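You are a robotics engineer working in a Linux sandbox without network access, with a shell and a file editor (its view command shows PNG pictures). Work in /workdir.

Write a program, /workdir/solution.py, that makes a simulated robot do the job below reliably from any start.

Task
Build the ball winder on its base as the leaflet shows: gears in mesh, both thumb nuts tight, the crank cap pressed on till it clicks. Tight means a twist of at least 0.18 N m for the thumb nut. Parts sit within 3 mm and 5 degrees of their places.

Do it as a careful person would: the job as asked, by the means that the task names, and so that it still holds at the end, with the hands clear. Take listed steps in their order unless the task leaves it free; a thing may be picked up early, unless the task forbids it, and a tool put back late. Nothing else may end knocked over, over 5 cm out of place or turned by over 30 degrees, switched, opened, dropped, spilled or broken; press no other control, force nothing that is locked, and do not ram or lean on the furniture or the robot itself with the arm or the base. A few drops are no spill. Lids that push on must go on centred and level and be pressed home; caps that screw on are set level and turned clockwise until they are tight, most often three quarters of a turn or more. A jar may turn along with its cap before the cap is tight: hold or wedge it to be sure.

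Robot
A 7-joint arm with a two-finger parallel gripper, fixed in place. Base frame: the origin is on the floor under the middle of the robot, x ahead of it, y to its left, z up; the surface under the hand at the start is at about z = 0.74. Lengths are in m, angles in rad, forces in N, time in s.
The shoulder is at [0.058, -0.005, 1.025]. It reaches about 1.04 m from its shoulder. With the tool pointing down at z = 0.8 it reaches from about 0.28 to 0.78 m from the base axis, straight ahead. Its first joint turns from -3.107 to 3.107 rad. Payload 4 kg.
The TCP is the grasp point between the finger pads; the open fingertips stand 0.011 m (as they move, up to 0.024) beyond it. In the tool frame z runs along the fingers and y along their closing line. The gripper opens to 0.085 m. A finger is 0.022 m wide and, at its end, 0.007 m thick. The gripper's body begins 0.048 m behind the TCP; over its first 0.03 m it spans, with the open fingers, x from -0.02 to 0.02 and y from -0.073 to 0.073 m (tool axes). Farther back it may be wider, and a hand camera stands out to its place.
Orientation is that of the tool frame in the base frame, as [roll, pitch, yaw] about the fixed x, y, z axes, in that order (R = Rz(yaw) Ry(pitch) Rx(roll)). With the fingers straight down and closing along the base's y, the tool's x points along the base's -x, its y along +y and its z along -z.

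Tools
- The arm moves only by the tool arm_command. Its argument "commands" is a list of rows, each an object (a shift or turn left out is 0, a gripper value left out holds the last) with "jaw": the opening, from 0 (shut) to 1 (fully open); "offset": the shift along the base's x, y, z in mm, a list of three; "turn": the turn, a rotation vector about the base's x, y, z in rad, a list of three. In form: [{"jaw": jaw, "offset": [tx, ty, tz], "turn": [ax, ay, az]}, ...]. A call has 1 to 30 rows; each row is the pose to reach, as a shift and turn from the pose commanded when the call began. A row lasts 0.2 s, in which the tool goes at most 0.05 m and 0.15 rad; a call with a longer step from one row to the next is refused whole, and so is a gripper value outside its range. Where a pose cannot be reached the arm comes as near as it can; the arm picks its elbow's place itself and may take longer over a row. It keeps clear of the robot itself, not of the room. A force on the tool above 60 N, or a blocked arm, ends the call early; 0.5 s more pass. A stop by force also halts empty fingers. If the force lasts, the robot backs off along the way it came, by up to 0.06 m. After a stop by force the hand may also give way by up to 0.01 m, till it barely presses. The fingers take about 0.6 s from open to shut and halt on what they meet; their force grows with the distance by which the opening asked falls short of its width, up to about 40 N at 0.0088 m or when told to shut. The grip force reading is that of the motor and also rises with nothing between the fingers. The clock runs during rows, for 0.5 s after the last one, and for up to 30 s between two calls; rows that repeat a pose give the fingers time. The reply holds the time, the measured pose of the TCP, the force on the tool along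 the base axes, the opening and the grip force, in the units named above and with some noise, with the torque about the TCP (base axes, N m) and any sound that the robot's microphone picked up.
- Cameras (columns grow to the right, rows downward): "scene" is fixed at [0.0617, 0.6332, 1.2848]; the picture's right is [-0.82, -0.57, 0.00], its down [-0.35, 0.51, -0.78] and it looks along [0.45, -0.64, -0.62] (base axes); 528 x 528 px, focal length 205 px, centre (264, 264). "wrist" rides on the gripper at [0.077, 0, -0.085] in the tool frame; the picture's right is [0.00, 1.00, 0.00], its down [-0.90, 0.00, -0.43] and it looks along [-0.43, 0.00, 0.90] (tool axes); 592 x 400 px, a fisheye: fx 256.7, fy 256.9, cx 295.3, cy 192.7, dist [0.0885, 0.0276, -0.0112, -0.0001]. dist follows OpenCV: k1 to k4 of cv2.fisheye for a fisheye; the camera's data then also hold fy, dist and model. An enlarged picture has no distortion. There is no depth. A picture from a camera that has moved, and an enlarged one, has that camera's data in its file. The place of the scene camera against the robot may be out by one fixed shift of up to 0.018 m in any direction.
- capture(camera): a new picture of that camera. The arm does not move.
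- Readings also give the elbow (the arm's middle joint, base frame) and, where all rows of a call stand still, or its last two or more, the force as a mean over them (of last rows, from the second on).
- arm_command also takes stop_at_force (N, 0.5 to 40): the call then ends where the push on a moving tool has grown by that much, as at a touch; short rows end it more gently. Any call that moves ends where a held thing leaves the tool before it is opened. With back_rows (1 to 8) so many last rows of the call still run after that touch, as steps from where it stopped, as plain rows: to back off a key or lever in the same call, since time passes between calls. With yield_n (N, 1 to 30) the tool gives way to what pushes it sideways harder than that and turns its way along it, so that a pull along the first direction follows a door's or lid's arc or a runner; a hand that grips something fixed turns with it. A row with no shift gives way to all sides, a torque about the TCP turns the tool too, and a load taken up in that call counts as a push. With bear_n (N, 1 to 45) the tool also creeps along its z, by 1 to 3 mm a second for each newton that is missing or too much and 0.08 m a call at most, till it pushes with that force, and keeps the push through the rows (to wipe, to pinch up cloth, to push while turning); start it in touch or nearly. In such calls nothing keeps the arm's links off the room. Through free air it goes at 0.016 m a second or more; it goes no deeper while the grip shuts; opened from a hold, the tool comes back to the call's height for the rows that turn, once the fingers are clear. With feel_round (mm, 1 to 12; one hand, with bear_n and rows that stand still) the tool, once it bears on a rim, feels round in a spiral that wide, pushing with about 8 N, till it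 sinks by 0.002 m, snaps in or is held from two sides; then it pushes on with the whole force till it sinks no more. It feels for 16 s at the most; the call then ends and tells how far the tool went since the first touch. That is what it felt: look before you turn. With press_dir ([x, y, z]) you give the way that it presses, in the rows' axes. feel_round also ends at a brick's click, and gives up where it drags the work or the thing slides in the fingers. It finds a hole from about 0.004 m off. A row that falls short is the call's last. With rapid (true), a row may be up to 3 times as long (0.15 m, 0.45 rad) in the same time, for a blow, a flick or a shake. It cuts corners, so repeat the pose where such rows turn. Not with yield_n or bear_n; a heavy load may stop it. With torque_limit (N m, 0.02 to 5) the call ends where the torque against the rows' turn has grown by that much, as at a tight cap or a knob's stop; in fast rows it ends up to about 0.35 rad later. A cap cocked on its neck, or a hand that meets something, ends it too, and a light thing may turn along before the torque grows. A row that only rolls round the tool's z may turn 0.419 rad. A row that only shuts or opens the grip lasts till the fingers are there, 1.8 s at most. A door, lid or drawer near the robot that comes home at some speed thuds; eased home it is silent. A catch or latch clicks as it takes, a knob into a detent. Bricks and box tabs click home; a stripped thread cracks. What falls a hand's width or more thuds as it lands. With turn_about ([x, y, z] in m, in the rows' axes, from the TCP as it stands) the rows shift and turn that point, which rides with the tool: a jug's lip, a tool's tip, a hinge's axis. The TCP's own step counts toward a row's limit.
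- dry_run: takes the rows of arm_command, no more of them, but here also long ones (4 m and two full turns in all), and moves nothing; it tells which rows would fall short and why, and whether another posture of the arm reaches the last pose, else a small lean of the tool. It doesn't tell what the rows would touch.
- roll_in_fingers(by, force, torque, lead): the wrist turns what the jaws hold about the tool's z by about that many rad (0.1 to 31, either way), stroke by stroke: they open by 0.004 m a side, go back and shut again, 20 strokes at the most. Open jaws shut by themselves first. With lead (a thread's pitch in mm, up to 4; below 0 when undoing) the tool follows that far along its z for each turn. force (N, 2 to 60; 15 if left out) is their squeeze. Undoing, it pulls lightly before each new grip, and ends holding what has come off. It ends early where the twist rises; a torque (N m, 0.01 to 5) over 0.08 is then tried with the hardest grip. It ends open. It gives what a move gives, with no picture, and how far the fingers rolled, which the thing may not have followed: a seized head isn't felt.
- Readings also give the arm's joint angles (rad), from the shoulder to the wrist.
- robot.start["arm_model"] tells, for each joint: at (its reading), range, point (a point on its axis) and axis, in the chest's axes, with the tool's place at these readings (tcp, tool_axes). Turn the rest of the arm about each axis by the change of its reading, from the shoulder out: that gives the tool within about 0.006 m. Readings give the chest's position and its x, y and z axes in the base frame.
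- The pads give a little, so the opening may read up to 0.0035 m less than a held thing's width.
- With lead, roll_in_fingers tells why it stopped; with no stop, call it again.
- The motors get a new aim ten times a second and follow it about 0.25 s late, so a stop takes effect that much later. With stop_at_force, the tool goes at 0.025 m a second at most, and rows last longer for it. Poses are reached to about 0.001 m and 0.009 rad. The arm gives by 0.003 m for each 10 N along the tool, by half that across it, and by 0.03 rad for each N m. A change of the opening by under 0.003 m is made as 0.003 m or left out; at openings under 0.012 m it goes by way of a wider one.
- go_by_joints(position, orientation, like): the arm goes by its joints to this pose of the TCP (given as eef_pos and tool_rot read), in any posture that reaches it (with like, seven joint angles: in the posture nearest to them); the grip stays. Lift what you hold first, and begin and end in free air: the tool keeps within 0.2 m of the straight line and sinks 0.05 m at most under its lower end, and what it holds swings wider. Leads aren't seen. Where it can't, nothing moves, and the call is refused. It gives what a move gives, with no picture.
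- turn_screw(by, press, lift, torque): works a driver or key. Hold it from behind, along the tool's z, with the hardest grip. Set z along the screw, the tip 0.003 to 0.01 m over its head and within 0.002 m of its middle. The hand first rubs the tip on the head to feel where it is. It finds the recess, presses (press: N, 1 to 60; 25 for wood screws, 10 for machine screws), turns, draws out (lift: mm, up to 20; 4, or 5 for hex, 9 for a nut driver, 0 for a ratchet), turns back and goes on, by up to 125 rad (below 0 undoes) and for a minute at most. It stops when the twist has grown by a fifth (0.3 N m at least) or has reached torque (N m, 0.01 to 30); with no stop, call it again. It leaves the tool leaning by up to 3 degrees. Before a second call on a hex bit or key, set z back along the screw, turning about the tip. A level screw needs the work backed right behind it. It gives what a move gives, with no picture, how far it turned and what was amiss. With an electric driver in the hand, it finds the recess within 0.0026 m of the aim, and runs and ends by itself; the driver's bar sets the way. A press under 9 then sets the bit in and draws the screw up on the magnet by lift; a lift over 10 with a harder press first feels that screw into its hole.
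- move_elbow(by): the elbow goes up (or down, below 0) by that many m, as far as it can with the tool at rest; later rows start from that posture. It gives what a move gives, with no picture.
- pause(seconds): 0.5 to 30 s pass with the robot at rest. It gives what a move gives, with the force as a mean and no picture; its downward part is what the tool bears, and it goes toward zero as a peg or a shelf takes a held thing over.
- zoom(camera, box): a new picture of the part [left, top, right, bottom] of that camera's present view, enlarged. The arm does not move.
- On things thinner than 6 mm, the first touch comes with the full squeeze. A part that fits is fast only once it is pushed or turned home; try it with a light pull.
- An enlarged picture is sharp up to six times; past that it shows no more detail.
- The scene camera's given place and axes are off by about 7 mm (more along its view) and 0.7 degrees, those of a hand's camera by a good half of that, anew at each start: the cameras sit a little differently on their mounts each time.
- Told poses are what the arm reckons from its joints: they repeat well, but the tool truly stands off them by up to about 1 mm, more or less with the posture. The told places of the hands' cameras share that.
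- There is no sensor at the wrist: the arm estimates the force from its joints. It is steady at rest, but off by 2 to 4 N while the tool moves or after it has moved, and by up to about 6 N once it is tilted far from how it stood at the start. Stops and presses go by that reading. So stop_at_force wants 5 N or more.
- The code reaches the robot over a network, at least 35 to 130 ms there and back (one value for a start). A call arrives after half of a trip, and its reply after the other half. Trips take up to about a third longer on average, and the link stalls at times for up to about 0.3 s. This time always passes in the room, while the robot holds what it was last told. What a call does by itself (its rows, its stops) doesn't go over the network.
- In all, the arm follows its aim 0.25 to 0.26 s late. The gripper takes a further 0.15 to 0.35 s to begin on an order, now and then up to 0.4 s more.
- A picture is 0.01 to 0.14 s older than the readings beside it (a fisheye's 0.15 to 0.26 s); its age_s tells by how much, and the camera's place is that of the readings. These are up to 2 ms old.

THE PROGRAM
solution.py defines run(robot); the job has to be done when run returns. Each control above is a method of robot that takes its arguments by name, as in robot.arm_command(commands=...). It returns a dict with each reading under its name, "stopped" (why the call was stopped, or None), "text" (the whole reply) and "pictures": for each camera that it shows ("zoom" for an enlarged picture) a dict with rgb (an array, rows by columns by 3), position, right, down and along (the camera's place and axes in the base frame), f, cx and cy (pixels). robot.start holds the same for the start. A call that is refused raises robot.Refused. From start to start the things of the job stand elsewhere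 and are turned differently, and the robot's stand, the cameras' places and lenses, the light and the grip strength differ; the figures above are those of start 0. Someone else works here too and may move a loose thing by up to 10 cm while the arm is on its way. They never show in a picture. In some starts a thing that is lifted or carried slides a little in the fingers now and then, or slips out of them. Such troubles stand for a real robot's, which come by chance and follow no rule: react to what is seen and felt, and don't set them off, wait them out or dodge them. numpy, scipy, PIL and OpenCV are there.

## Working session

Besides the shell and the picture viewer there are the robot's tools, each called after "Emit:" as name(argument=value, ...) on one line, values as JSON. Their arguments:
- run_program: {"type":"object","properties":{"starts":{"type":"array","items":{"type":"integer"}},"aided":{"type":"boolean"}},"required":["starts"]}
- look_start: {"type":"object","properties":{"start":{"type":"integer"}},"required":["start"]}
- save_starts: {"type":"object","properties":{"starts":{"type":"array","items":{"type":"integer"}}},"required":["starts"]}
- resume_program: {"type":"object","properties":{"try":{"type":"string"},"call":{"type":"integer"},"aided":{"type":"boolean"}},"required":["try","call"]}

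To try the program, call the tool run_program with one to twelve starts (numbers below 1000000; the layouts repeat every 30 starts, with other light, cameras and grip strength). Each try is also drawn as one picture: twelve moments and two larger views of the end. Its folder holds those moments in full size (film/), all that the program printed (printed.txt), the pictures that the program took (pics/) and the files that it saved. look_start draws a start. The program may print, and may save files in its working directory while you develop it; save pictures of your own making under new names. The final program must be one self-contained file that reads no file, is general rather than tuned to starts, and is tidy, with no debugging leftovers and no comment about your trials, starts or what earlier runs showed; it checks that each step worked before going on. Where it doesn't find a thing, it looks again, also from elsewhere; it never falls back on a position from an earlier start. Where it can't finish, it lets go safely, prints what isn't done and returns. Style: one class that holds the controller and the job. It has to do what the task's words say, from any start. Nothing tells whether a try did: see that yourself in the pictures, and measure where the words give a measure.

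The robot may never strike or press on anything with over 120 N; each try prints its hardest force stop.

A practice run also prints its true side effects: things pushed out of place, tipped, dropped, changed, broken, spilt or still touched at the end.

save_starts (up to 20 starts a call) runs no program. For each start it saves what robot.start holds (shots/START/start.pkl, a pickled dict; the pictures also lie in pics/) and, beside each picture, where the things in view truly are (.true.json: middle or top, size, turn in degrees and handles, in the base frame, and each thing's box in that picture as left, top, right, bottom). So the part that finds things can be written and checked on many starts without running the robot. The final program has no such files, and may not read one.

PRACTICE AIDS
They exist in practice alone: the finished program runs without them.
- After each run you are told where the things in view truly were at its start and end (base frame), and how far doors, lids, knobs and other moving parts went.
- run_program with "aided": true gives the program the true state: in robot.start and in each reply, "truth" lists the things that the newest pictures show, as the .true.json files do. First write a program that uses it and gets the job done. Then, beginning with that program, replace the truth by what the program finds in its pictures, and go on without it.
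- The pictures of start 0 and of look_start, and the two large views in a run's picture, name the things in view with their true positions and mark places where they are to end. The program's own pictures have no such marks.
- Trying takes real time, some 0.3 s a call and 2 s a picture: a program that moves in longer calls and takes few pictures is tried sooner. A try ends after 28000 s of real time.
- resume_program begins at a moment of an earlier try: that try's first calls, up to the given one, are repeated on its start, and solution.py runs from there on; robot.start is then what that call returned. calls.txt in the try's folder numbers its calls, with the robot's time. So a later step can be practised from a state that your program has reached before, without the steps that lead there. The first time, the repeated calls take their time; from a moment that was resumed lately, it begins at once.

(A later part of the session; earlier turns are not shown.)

View /tmp/m.png

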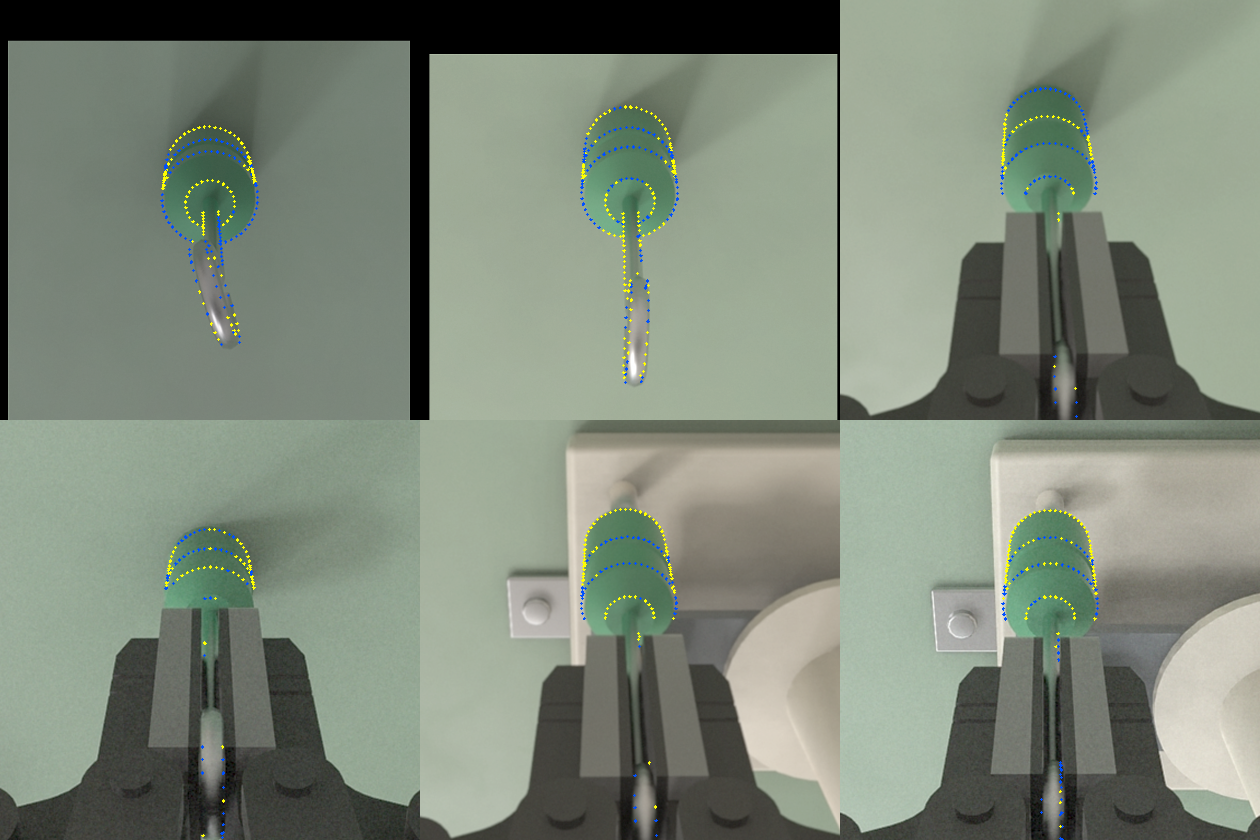

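```bash
cd /workdir && wc -l src/*.py && cat mk.sh && cat src/a_geometry.py
```

```text
  502 src/a_geometry.py
  484 src/b_vision.py
  729 src/c_job.py
   51 src/y_drill.py
   27 src/y_drop.py
   59 src/z_dev.py
 1852 total
#!/bin/sh
cd /workdir; cat src/a_geometry.py src/b_vision.py src/c_job.py > solution.py
[ "$1" = final ] && sed -i -E '/^\s*say\(/d' solution.py
[ "$1" = final ] || cat src/z_dev.py >> solution.py
[ "$1" = drop -o "$1" = drill ] && cat src/y_$1.py >> solution.py && echo "$2" >> solution.py
python -c "import ast;ast.parse(open('/workdir/solution.py').read())" && wc -l solution.py
"""Builds the ball winder on its base, in the order of the leaflet.

Lengths are in mm, angles in rad, poses are 4 x 4 matrices. A part's own frame has its origin in
the middle of its foot, with z up its bore. The winder's frame lies on top of its base, with x to
the right and y to the back as in the leaflet's view from above.
"""
from itertools import product
from types import SimpleNamespace as Record

import cv2
import numpy as np
from scipy import ndimage
from scipy.spatial import ConvexHull
from scipy.spatial.transform import Rotation

PI = np.pi
DEG = PI / 180
UP = np.array([0.0, 0.0, 1.0])
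inv = np.linalg.inv
norm = np.linalg.norm


# ---------------------------------------------------------------- poses

def pose(p=(0, 0, 0), turn=(0, 0, 0)):
    """The pose at p, turned by a rotation vector."""
    T = np.eye(4)
    T[:3, :3] = cv2.Rodrigues(np.array(turn, float))[0]
    T[:3, 3] = p
    return T


def upright(p, yaw=0.0):
    return pose(p, (0, 0, yaw))


def apply(T, points):
    return np.asarray(points, float) @ T[:3, :3].T + T[:3, 3]


def nudged(T, shift=(0, 0, 0), turn=(0, 0, 0)):
    """T shifted, and turned about its own origin, along the world's axes."""
    moved = pose(turn=turn) @ T
    moved[:3, 3] = T[:3, 3] + shift
    return moved


def turned(T, angles):
    """T turned about the vertical through its origin, by each of the angles."""
    return [nudged(T, turn=(0, 0, angle)) for angle in angles]


def turn_between(A, B):
    return Rotation.from_matrix(B[:3, :3] @ A[:3, :3].T).as_rotvec()


def yaw_of(T):
    return np.arctan2(T[1, 0] - T[0, 1], T[0, 0] + T[1, 1])


def lean_of(T):
    return np.arccos(np.clip(T[2, 2], -1, 1))


def wrap(angle, period=2 * PI):
    return (angle + period / 2) % period - period / 2


# ---------------------------------------------------------------- solids

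def drum(z0, z1, r0, r1=None, x=0, y=0):
    return ("drum", x, y, z0, z1, r0, r0 if r1 is None else r1)


def box(z0, z1, half_x, half_y, x=0, y=0):
    return ("box", x, y, z0, z1, half_x, half_y)


def bar(z0, z1, half_x, half_y):
    """A long box in six pieces, so that its outline can bend in the fisheye."""
    return [box(z0, z1, half_x / 6 + 0.3, half_y, x=half_x * k / 6) for k in range(-5, 6, 2)]


def gap_to(solids, points):
    """Distance of each point from the nearest solid; below zero inside."""
    gap = np.full(points.shape[:-1], np.inf)
    for form, x, y, z0, z1, a, b in solids:
        dx, dy, z = points[..., 0] - x, points[..., 1] - y, points[..., 2]
        if form == "drum":
            side = np.hypot(dx, dy) - a - (b - a) * np.clip((z - z0) / (z1 - z0), 0, 1)
        else:
            side = np.maximum(abs(dx) - a, abs(dy) - b)
        gap = np.minimum(gap, np.maximum(side, np.maximum(z0 - z, z - z1)))
    return gap


def lowest_point(solids, T):
    """The height of the lowest point of the solids at the pose T."""
    up = T[2, :3]
    return T[2, 3] + min(up[0] * x + up[1] * y + min(up[2] * z0, up[2] * z1)
                         - (max(a, b) * np.hypot(*up[:2]) if form == "drum" else abs(up[0]) * a + abs(up[1]) * b)
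                         for form, x, y, z0, z1, a, b in solids)


def skin(solids, step=5.0):
    """Points spread over the surfaces of the solids."""
    points = []
    for form, x, y, z0, z1, a, b in solids:
        if form == "drum":
            rim = np.linspace(0, 2 * PI, max(10, int(2 * PI * max(a, b) / step)), endpoint=False)
            rim, half = np.column_stack([np.cos(rim), np.sin(rim)]), max(a, b)
        else:
            t = np.linspace(-1, 1, int(2 * max(a, b) / step) + 2)
            rim = np.vstack([np.column_stack(c) for s in (-1, 1) for c in ((t, 0 * t + s), (0 * t + s, t))])
            half = min(a, b)
        levels = [(1, t) for t in np.linspace(0, 1, int((z1 - z0) / step) + 2)]
        levels += [(s, 1) for s in np.arange(0, 1, min(1, 1.5 * step / half))]
        for scale, t in levels:
            size = a + (b - a) * t if form == "drum" else np.array([a, b])
            points.append(np.column_stack([rim * size * scale + (x, y), np.full(len(rim), z0 + (z1 - z0) * t)]))
    return np.vstack(points)


def hidden(solids, points, eye, margin):
    """Which points the solids, grown by margin, hide from the eye."""
    steps = np.concatenate([np.arange(0.7, 12, 0.7), np.arange(12, 140, 2.0)])
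    way = (eye - points) / norm(eye - points, axis=1, keepdims=True)
    return (gap_to(solids, points[:, None] + way[:, None] * steps[:, None]) < margin).any(axis=1)


# ---------------------------------------------------------------- edges: rows of place and direction

def ring(r, z, x=0, y=0):
    a = np.linspace(0, 2 * PI, int(np.clip(5 * r, 28, 90)), endpoint=False)
    return np.column_stack([x + r * np.cos(a), y + r * np.sin(a), z + 0 * a, -np.sin(a), np.cos(a), 0 * a])


def line(a, b, count=None, trim=0.08):
    a, b = np.array(a, float), np.array(b, float)
    length = norm(b - a)
    t = np.linspace(trim, 1 - trim, count or int(np.clip(length / 1.5, 3, 50)))[:, None]
    return np.hstack([a + t * (b - a), np.tile((b - a) / length, (len(t), 1))])


def square(half_x, half_y):
    return np.array([[half_x, half_y], [-half_x, half_y], [-half_x, -half_y], [half_x, -half_y]])


def polygon(corners, z):
    return np.vstack([line((*a, z), (*b, z)) for a, b in zip(corners, np.roll(corners, -1, axis=0))])


def flanks(eye, z0, z1, r0, r1=None, x=0, y=0):
    """The two lines at which a drum's side is seen to end."""
    r1 = r0 if r1 is None else r1
    dx, dy = eye[0] - x, eye[1] - y
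    spread = np.arccos(np.clip((r0 + (r1 - r0) * (eye[2] - z0) / (z1 - z0)) / (np.hypot(dx, dy) + 1e-6), -1, 1))
    count = int(np.clip((z1 - z0) / 2, 4, 16))
    return np.vstack([line((x + r0 * np.cos(a), y + r0 * np.sin(a), z0),
                           (x + r1 * np.cos(a), y + r1 * np.sin(a), z1), count)
                      for a in np.arctan2(dy, dx) + np.array([-spread, spread])])


def rounded_block(eye, corners, z0, z1, radius):
    """The outline of a block with rounded edges; its corners run anticlockwise."""
    edges = []
    for a, b in zip(corners, np.roll(corners, -1, axis=0)):
        out = np.array([b[1] - a[1], a[0] - b[0]]) / norm(b - a)
        across = (eye[:2] - a) @ out + radius
        z = z1 - radius if across < radius else z0 + radius
        rise = eye[2] - z
        angle = np.arctan2(rise, across) - np.arccos(min(radius / np.hypot(across, rise), 1))
        shift, z = out * radius * (np.cos(angle) - 1), z + radius * np.sin(angle)
        edges.append(line((*(a + shift), z), (*(b + shift), z), trim=min(0.3, 4 / norm(b - a))))
    return np.vstack(edges)


def teeth(count, root, tip):
    tooth = [line((root, s * 2.3, 8), (tip, s * 0.95, 8), 2, 0.3) for s in (-1, 1)]
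    tooth.append(line((tip, -1, 8), (tip, 1, 8), 1, 0.5))
    return np.vstack([moved_edges(upright((0, 0, 0), 2 * PI * k / count), np.vstack(tooth)) for k in range(count)])


def flutes(count, root, tip, z):
    corners = [(r * np.cos(k * PI / count), r * np.sin(k * PI / count), z) for k, r in enumerate([tip, root] * count + [tip])]
    return np.vstack([line(a, b, 1, 0.5) for a, b in zip(corners, corners[1:])])


def moved_edges(T, edges):
    return np.hstack([apply(T, edges[:, :3]), edges[:, 3:] @ T[:3, :3].T])


def hoop(eye, z, radius, wire):
    a = np.linspace(0, 2 * PI, 28, endpoint=False)
    middle = np.column_stack([radius * np.cos(a), 0 * a, z + radius * np.sin(a)])
    along = np.column_stack([-np.sin(a), 0 * a, np.cos(a)])
    out = np.cross(along, eye - middle)
    out /= norm(out, axis=1, keepdims=True)
    return np.vstack([np.hstack([middle + s * wire * out, along]) for s in (-1, 1)])


# ---------------------------------------------------------------- the kit

BASE_HEIGHT = 16.0
REST_HEIGHT = 12.0
PINS = {"large": (45.1, 0, 54), "middle": (-17.7, 0, 29), "small": (-55.5, 0, 54),
        "right": (115, 0, 43), "left": (-115, 0, 43), "corner": (-118, 47, 18)}
AXLES = ("large", "middle", "small")
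CRANK_ARM = np.array([[-14.1, -13.4], [19.3, -13.4], [54.3, -7.9], [54.3, 7.9], [19.3, 13.4], [-14.1, 13.4]])
CRANK_SOLIDS = [box(0, 12, 15, 13, x=1.5), box(0, 12, 9, 11, x=25), box(0, 12, 10.5, 8, x=43),
                drum(12, 43, 7.5, 9.1, x=45), drum(42.5, 48, 9.1, 4.5, x=45)]
CRANK_WALLS = [box(0.8, 11.8, *size) for s in (-1, 1) for size in ((1.6, 12, 10.1 * s, 0), (11, 1.6, 0, 10.1 * s))]
DRIVE_EDGES = np.vstack([ring(4.2, 41), polygon(square(6.8, 6.8), 41), polygon(square(8, 8), 39.5),
                         ring(11.4, 28), ring(12, 27.4)]
                        + [line((*c, 28), (*c, 39.5)) for c in square(8, 8)])
NUT_EDGES = [ring(4.3, 15), flutes(24, 12.45, 13.1, 14.4), flutes(24, 12.45, 13.1, 5.6), ring(7.8, 0), ring(4.3, 0)]
DRIVE_SOLIDS = [drum(0, 27.6, 12), box(20, 39.8, 8, 8), box(30, 41, 6.8, 6.8)]


def base_edges(eye):
    edges = [rounded_block(eye, square(135, 62), -BASE_HEIGHT, 0, 2)]
    for name, (x, y, top) in PINS.items():
        edges += [ring(2.95 if name in ("left", "right") else 2.8, top, x, y), flanks(eye, 4, top - 3, 4, x=x, y=y)]
        if name in AXLES:
            edges.append(ring(8, 2, x, y))
    return edges


def plate_edges(eye):
    holes = (("left", 4.3), ("right", 4.3), ("middle", 4.2), ("large", 12.5), ("small", 12.5))
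    return [polygon(square(128, 20), 5)] + [ring(r, 5, PINS[name][0]) for name, r in holes]


def shape(colour, solids, edges, period=None, painted=None, opaque=None, teeth=0):
    """period: the turn after which it looks the same; painted: how many of the solids have the colour; opaque: what hides edges."""
    hulls, middle = [skin([s], 12.0) for s in solids], skin(solids[:painted]).mean(axis=0)
    return Record(colour=colour, solids=solids, opaque=opaque or solids, edges=edges, period=period, teeth=teeth, skin=skin(solids, 4.0),
                  hulls=hulls, painted=hulls[:painted], middle=middle, radius=norm(np.vstack(hulls) - middle, axis=1).max(),
                  height=max(s[4] for s in solids))


def gear(colour, count, root, hub, hub_edges, period):
    wheel = teeth(count, root, root + 5.1)
    return shape(colour, [drum(0, 7.9, root + 3)] + hub, lambda eye: [wheel, hub_edges, flanks(eye, 9, hub[0][4] - 1, hub[0][5])],
                 period, opaque=[drum(0, 7.9, root)] + hub, teeth=count)


def joined(things):
    """The things as one shape in the world's frame."""
    def edges(eye):
        return [moved_edges(t.pose, np.vstack(SHAPES[t.kind].edges(apply(inv(t.pose), eye)))) for t in things]

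    return Record(opaque=[], edges=edges, period=None, teeth=0)


def leaflet_shape():
    """The leaflet on its stand, from the middle of its lower edge: a wedge with a foot behind."""
    def slope(x, t):
        return np.array([210 * x, 146 * t, 3 + 262 * t])

    cells = [np.array([slope(x + dx, t + dt) for dx in (0, 0.25) for dt in (0, 0.25)])
             for x in np.arange(-1, 1, 0.25) for t in np.arange(0, 1, 0.25)]
    sheet = np.array([slope(x, t) for x in np.linspace(-1, 1, 54) for t in np.linspace(0, 1, 40)])
    foot = (1, 1.32, 0.02)
    edges = [line(slope(-1, 0), slope(1, 0))] + [line(slope(x, 0), slope(x, 0.8), 25) for x in (-1, 1)]
    return Record(colour="any", solids=[], opaque=[], edges=lambda eye: edges, skin=np.vstack([sheet, sheet[abs(sheet[:, 0]) > 200] * foot]),
                  hulls=[np.vstack([cell, cell * foot]) for cell in cells], radius=290)


SHAPES = {
    "base": shape("white", bar(-BASE_HEIGHT, 0, 134.3, 61.5) + [drum(0, top - 2, 4, x=x, y=y) for x, y, top in PINS.values()]
                  + [box(-BASE_HEIGHT, -10, 8, 11, x=x) for x in (-142, 142)], base_edges, 2 * PI, painted=6),
    "leaflet": leaflet_shape(),
    "rest": shape("any", [box(0, REST_HEIGHT, 6, 26, x=x) for x in (-88, 88)] + bar(0, REST_HEIGHT, 88, 8), None),
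    "plate": shape("grey", bar(0, 5, 127.7, 20), plate_edges, 2 * PI),
    "large": gear("red", 32, 37, DRIVE_SOLIDS, DRIVE_EDGES, PI / 2),
    "middle": gear("yellow", 18, 19.6, [drum(0, 20.6, 9)], np.vstack([ring(4.2, 21), ring(8.4, 21), ring(9, 20.4)]), PI / 9),
    "small": gear("blue", 12, 12.1, DRIVE_SOLIDS, DRIVE_EDGES, PI / 2),
    "cone": shape("white", [drum(0, 4, 34), drum(3, 84, 17.3, 12.9), drum(83, 88, 15, 14)],
                  lambda eye: [polygon(square(8.5, 8.5), 0), ring(34, 0), ring(34, 4), ring(15, 84), ring(14, 88), flanks(eye, 5, 78, 17.2, 13.2)]),
    "crank": shape("red", CRANK_SOLIDS, lambda eye: [polygon(square(8.33, 8.33), 0.3), polygon(square(8.33, 8.33), 12.3),
                                                     rounded_block(eye, CRANK_ARM, 0, 12.3, 1.9), flanks(eye, 16, 42, 8.2, 9.35, x=45)],
                   2 * PI, painted=3, opaque=CRANK_WALLS + CRANK_SOLIDS[1:]),
    "nut": shape("yellow", [drum(5, 14.5, 12.5), drum(0, 5.5, 8)], lambda eye: NUT_EDGES, PI / 12),
    "guide": shape("green", [drum(0, 30, 10), drum(29.5, 35, 10, 5), drum(34, 84, 1.3), box(83, 100, 8, 1)],
                   lambda eye: [ring(10, 0), ring(10, 16.5), ring(10, 30), ring(5, 35), flanks(eye, 1, 29, 10),
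                                flanks(eye, 38, 80, 1.5), hoop(eye, 91, 7.5, 1.3)], PI, painted=2),
    "spacer": shape("black", [drum(0, 23.6, 9)],
                    lambda eye: [ring(4.4, 0), ring(4.4, 24), ring(8.4, 24), ring(9, 23.4), ring(9, 0.5), flanks(eye, 1, 23, 9)]),
    "cap": shape("black", [drum(0, 10, 10), drum(9, 12.6, 9.4), drum(12, 15, 9, 4)],
                 lambda eye: [ring(10, 0), ring(4.3, 0), ring(10, 10), ring(9.4, 12.6), flanks(eye, 1, 10, 10)]),
}

# The leaflet's steps: the part, its pin, and the height of its foot over the base.
STEPS = [("large", "large", 2), ("middle", "middle", 2), ("small", "small", 2), ("spacer", "right", 0), ("spacer", "left", 0),
         ("plate", None, 24), ("nut", "right", 29), ("nut", "left", 29), ("crank", "large", 29.5), ("cap", "large", 44),
         ("cone", "small", 30), ("guide", "corner", 0)]
THREAD_LENGTH = 7.3
THREAD_PITCH = 1.25


def hold(width, z, depth, x=0, headings=np.arange(24) * PI / 12):
    """A place to grip a part: its width at the point x, z, and how far the fingertips best reach past that."""
    return Record(width=width, point=(x, 0, z), depths=(depth, 3.5, 1.2), headings=headings)


# A part is mounted by its first hold; the others serve to fetch it or to stand it up.
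HOLDS = {"large": [hold(24, 19, 8.5)], "middle": [hold(18, 16, 5.5), hold(48, 4, 8)], "small": [hold(24, 19, 8.5), hold(33, 4, 8)],
         "spacer": [hold(18, 12, 7), hold(18, 18, 7)], "plate": [hold(40, 2.5, 8.5, x, (0, PI)) for x in (0, -22, 22, -44, 44)],
         "nut": [hold(26, 10, 7), hold(26, 7, 5)],
         "crank": [hold(27, 7, 5, headings=(0, PI)), hold(17, 30, 8, x=45, headings=(PI / 2, -PI / 2))],
         "cap": [hold(20, 7, 5), hold(20, 3, 5)], "cone": [hold(30, 60, 10), hold(32, 36, 10)],
         "guide": [hold(4, 63, 8, headings=(0, PI)), hold(20, 17, 8)]}

# How the hand may stand to a part to mount it, or to fetch it: tilt and cant in degrees, and how far aside.
STRAIGHT = [(0, 0, aside) for aside in (0, -4.5, 4.5)]
MOUNTING = {"plate": list(product((0, 8, 16, 24, 32), (0, -3, 3, -6, 6), [0])), "nut": STRAIGHT[:1], "cap": STRAIGHT[:1],
            "guide": STRAIGHT[:1]}
FETCHING = list(product(range(-175, 176, 5), [0], (0, -3.5, 3.5, -7, 7)))
FETCHING_PLATE = list(product(range(-40, 41, 10), range(-48, 49, 6), [0]))

# The leans, in degrees, from which a part drops back on its foot, and at which it rests when it has tipped.
LEANS = {"large": (40, []), "middle": (40, [141]), "small": (18, [103]), "spacer": (10, [90]), "plate": (0, []),
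         "nut": (20, [90, 98]), "crank": (14, [90]), "cap": (20, [90]), "cone": (20, [104]), "guide": (7, [90])}
MOST_LEAN = {"plate": 60, "spacer": 100}
CLEAR_HEIGHT = 148.0
CARRY_HEIGHT = 30.0

# The turns, in degrees, that a close look tries from what the outline suggested.
TURNS_TO_TRY = {"large": np.arange(0, 11.25, 0.75), "middle": np.arange(0, 20, 1.25), "small": np.arange(0, 30, 2),
                "plate": np.add.outer((0, 180), np.arange(-4, 4.1, 0.5)).ravel(), "crank": np.arange(-14, 14.1),
                "guide": np.arange(0, 180, 5), "nut": np.arange(0, 15, 1.5)}

# The share of its edges that a close look meets on a part that is what it seems.
GOOD_SHARE = {"large": 0.5, "middle": 0.5, "small": 0.5, "spacer": 0.65, "plate": 0.5, "nut": 0.62, "crank": 0.42, "cap": 0.65,
              "cone": 0.55, "guide": 0.5}


def stands(T):
    """Whether a part at T stands upright on the table, or on the plate's rest."""
    return lean_of(T) < 0.01 and abs(T[2, 3] - TABLE - REST_HEIGHT / 2) < REST_HEIGHT / 2 + 0.01


def on_pin(thing, seat):
    """Whether a part sits on the pin of a seat, at whatever height."""
    return norm((thing.pose - seat)[:2, 3]) < 3 and lean_of(thing.pose) < 12 * DEG


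def loose_part(kind, T, score, sure=False):
    """An entry of the map; sure once its kind is certain, measured once it was seen from three sides."""
    return Record(kind=kind, pose=T, score=score, sure=sure, measured=False)


def alike(kind):
    """The kinds that can't be told apart from afar."""
    return ("spacer", "cap") if kind in ("spacer", "cap") else (kind,)


def overlap(a, b):
    """Whether two things would take up the same room."""
    points = apply(inv(b.pose) @ a.pose, SHAPES[a.kind].skin[::3])
    near = a.kind in alike(b.kind) and norm((a.pose - b.pose)[:2, 3]) < 17
    return near or gap_to(SHAPES[b.kind].solids, points).min() < -2


# ---------------------------------------------------------------- the hand, in the tool's frame

FULL_OPENING = 85.0
PALM = [box(-80, -58, 30, 45)]
TOLD_MOUNT = pose((76.9, 0, -83.5), (0, -np.arcsin(0.4301), 0)) @ upright((0, 0, 0), PI / 2)


def fingertip(opening):
    """How far the fingertips stand beyond the TCP."""
    return np.sqrt(57.5 ** 2 - (opening / 2 - 5.7) ** 2) - 33


def finger_solids(opening):
    tip, half = fingertip(opening), opening / 2
    return [solid for s in (-1, 1) for solid in (
        box(tip - 37.5, tip, 11, 3.5, y=s * (half + 3.5)),
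        box(tip - 37.5, tip - 8, 8, 3.5, y=s * (half + 9)),
        box(tip - 58, tip - 36, 19.5, 9, y=s * (half + 10)),
        box(tip - 58, tip - 36, 14, 17, y=s * (half + 18)),
        box(-66, tip - 56, 19.5, half / 4 + 24, y=s * (0.75 * half + 25)))]


def hand_solids(opening):
    body = [box(-100, -60, 30, 70), drum(-330, -72, 46), box(-130, -84, 15, 22, x=-48)]
    cameras = [box(-135, -74, 38, 20, x=68), box(-180, -140, 40, 50, x=42)]
    return finger_solids(opening) + body + cameras


SHUT_HAND = hand_solids(25)


# ---------------------------------------------------------------- the arm

TABLE = 740.0
SHOULDER = np.array([60.0, 0.0, 1025.0])
UPPER_ARM, FOREARM, WRIST_TO_TCP = 420.8, 314.3, 309.5
REACH = 727.0
BEND_LIMIT = 2.0
ROLL_LIMIT = 150 * DEG
DOWN = pose(turn=(PI, 0, 0))


def tool_pose(p, heading, tilt=0.0, cant=0.0):
    """Fingers down, the camera toward heading; tilt swings the fingers toward the camera's side, cant across."""
    return upright(p, heading) @ pose(turn=(0, -tilt, 0)) @ pose(turn=(cant, 0, 0)) @ DOWN


def grip_pose(hold, heading, tilt=0.0, cant=0.0, aside=0.0, depth=0.0):
    """The tool's pose in a part's frame: the hold's point lies aside along the pads, and depth behind their tips."""
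    return tool_pose(hold.point, heading, tilt, cant) @ pose((aside, 0, depth - fingertip(hold.width)))


def backed(T, by):
    """The tool's pose T drawn back, as nearly upward as the pads allow."""
    way = UP - T[:3, 1] * T[2, 1]
    return nudged(T, by * way / norm(way))


def rest_for(kind, grip):
    """The most upright way to set a part down from a grip: (its lean, its pose on the table at the origin), or None."""
    spare, tipped = LEANS[kind]
    level = pose(turn=np.cross(grip[:3, 1], UP) * -np.arcsin(grip[2, 1]) / np.hypot(*grip[:2, 1]))
    for lean in [s * a * DEG for a in [0, spare / 2, spare] + tipped for s in (1, -1)]:
        T = pose(turn=(level @ grip)[:3, 1] * lean) @ level
        T = nudged(T, (TABLE - (SHAPES[kind].skin @ T[2, :3]).min()) * UP)
        if -44 * DEG < np.arctan2((T @ grip)[2, 0], -(T @ grip)[2, 2]) < 60 * DEG:
            lift = max(TABLE + 1.5 - lowest_point(SHUT_HAND, T @ grip), 0)
            if lift < (15 if kind == "plate" else 2):
                return abs(lean), nudged(T, lift * UP)
    return None


def to_polar(T):
    """A tool pose as the arm sees it: radius, bearing, height, roll from the bearing, tilt and cant."""
    x, y = T[:2, 3] - SHOULDER[:2]
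    heading, tilt, cant = np.arctan2(T[1, 0], T[0, 0]), np.arcsin(np.clip(T[2, 0], -1, 1)), np.arctan2(-T[2, 1], -T[2, 2])
    return np.array([np.hypot(x, y), np.arctan2(y, x), T[2, 3], wrap(heading - np.arctan2(y, x)), tilt, cant])


def from_polar(radius, bearing, height, roll, tilt=0.0, cant=0.0):
    p = (SHOULDER[0] + radius * np.cos(bearing), SHOULDER[1] + radius * np.sin(bearing), height)
    return tool_pose(p, bearing + roll, tilt, cant)


def wrist_bend(T):
    """The angle between the forearm and the tool, with the elbow up."""
    wrist = apply(T, (0, 0, -WRIST_TO_TCP)) - SHOULDER
    span = norm(wrist)
    slope = np.arcsin(wrist[2] / span) - np.arccos(np.clip((FOREARM ** 2 + span ** 2 - UPPER_ARM ** 2) / (2 * FOREARM * span), -1, 1))
    return np.arccos(np.clip(T[:3, 2] @ (*wrist[:2] / norm(wrist[:2]) * np.cos(slope), np.sin(slope)), -1, 1))


def within_reach(T):
    """T, drawn in level toward the shoulder as far as the arm needs."""
    wrist = apply(T, (0, 0, -WRIST_TO_TCP)) - SHOULDER
    share = min(np.sqrt(max(REACH ** 2 - wrist[2] ** 2, 0)) / norm(wrist[:2]), 1)
    while wrist_bend(near := nudged(T, wrist * (1, 1, 0) * (share - 1))) > BEND_LIMIT and share > 0.6:
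        share -= 0.003
    return near


def reachable(T, rise=40):
    """Whether the arm can take the pose and rise straight from it."""
    raised, wrist = nudged(T, rise * UP), apply(T, (0, 0, -WRIST_TO_TCP)) - SHOULDER
    return abs(to_polar(T)[3]) < ROLL_LIMIT and norm(wrist) > 290 and norm(within_reach(raised) - raised) < 0.01


def between(A, B, step):
    """Poses from A to B, at most step and a row's turn apart."""
    shift, turn = B[:3, 3] - A[:3, 3], turn_between(A, B)
    count = int(max(norm(shift) / step, norm(turn) / 0.145)) + 1
    return [nudged(A, shift * k / count, turn * k / count) for k in range(1, count + 1)]


def stages(a, b, step):
    """Polar figures that change evenly from a to b, at most step and a row's turn apart."""
    d = b - a
    length = norm([d[0], d[1] * max(a[0], b[0]), d[2]])
    count = int(max(length / step, (abs(d[1] + d[3]) + abs(d[4]) + abs(d[5])) / 0.14)) + 1
    return [a + d * k / count for k in range(1, count + 1)]


def swing(a, b, step=36.0):
    return [within_reach(from_polar(*figures)) for figures in stages(a, b, step)]


def skyline(things, margin=12, cell=4):
    """A function that gives the height which clears the things by margin, over any points."""
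    def cells(points):
        return tuple(np.clip(points[:, :2] / cell + 300, 0, 599).astype(int).T)

    heights = np.full((600, 600), TABLE, np.float32)
    for thing in things:
        points = apply(thing.pose, SHAPES[thing.kind].skin)
        np.maximum.at(heights, cells(points), points[:, 2] + margin)
    heights = cv2.dilate(heights, cv2.getStructuringElement(cv2.MORPH_ELLIPSE, (2 * (margin // cell) + 3,) * 2))
    return lambda points: heights[cells(points)]
```

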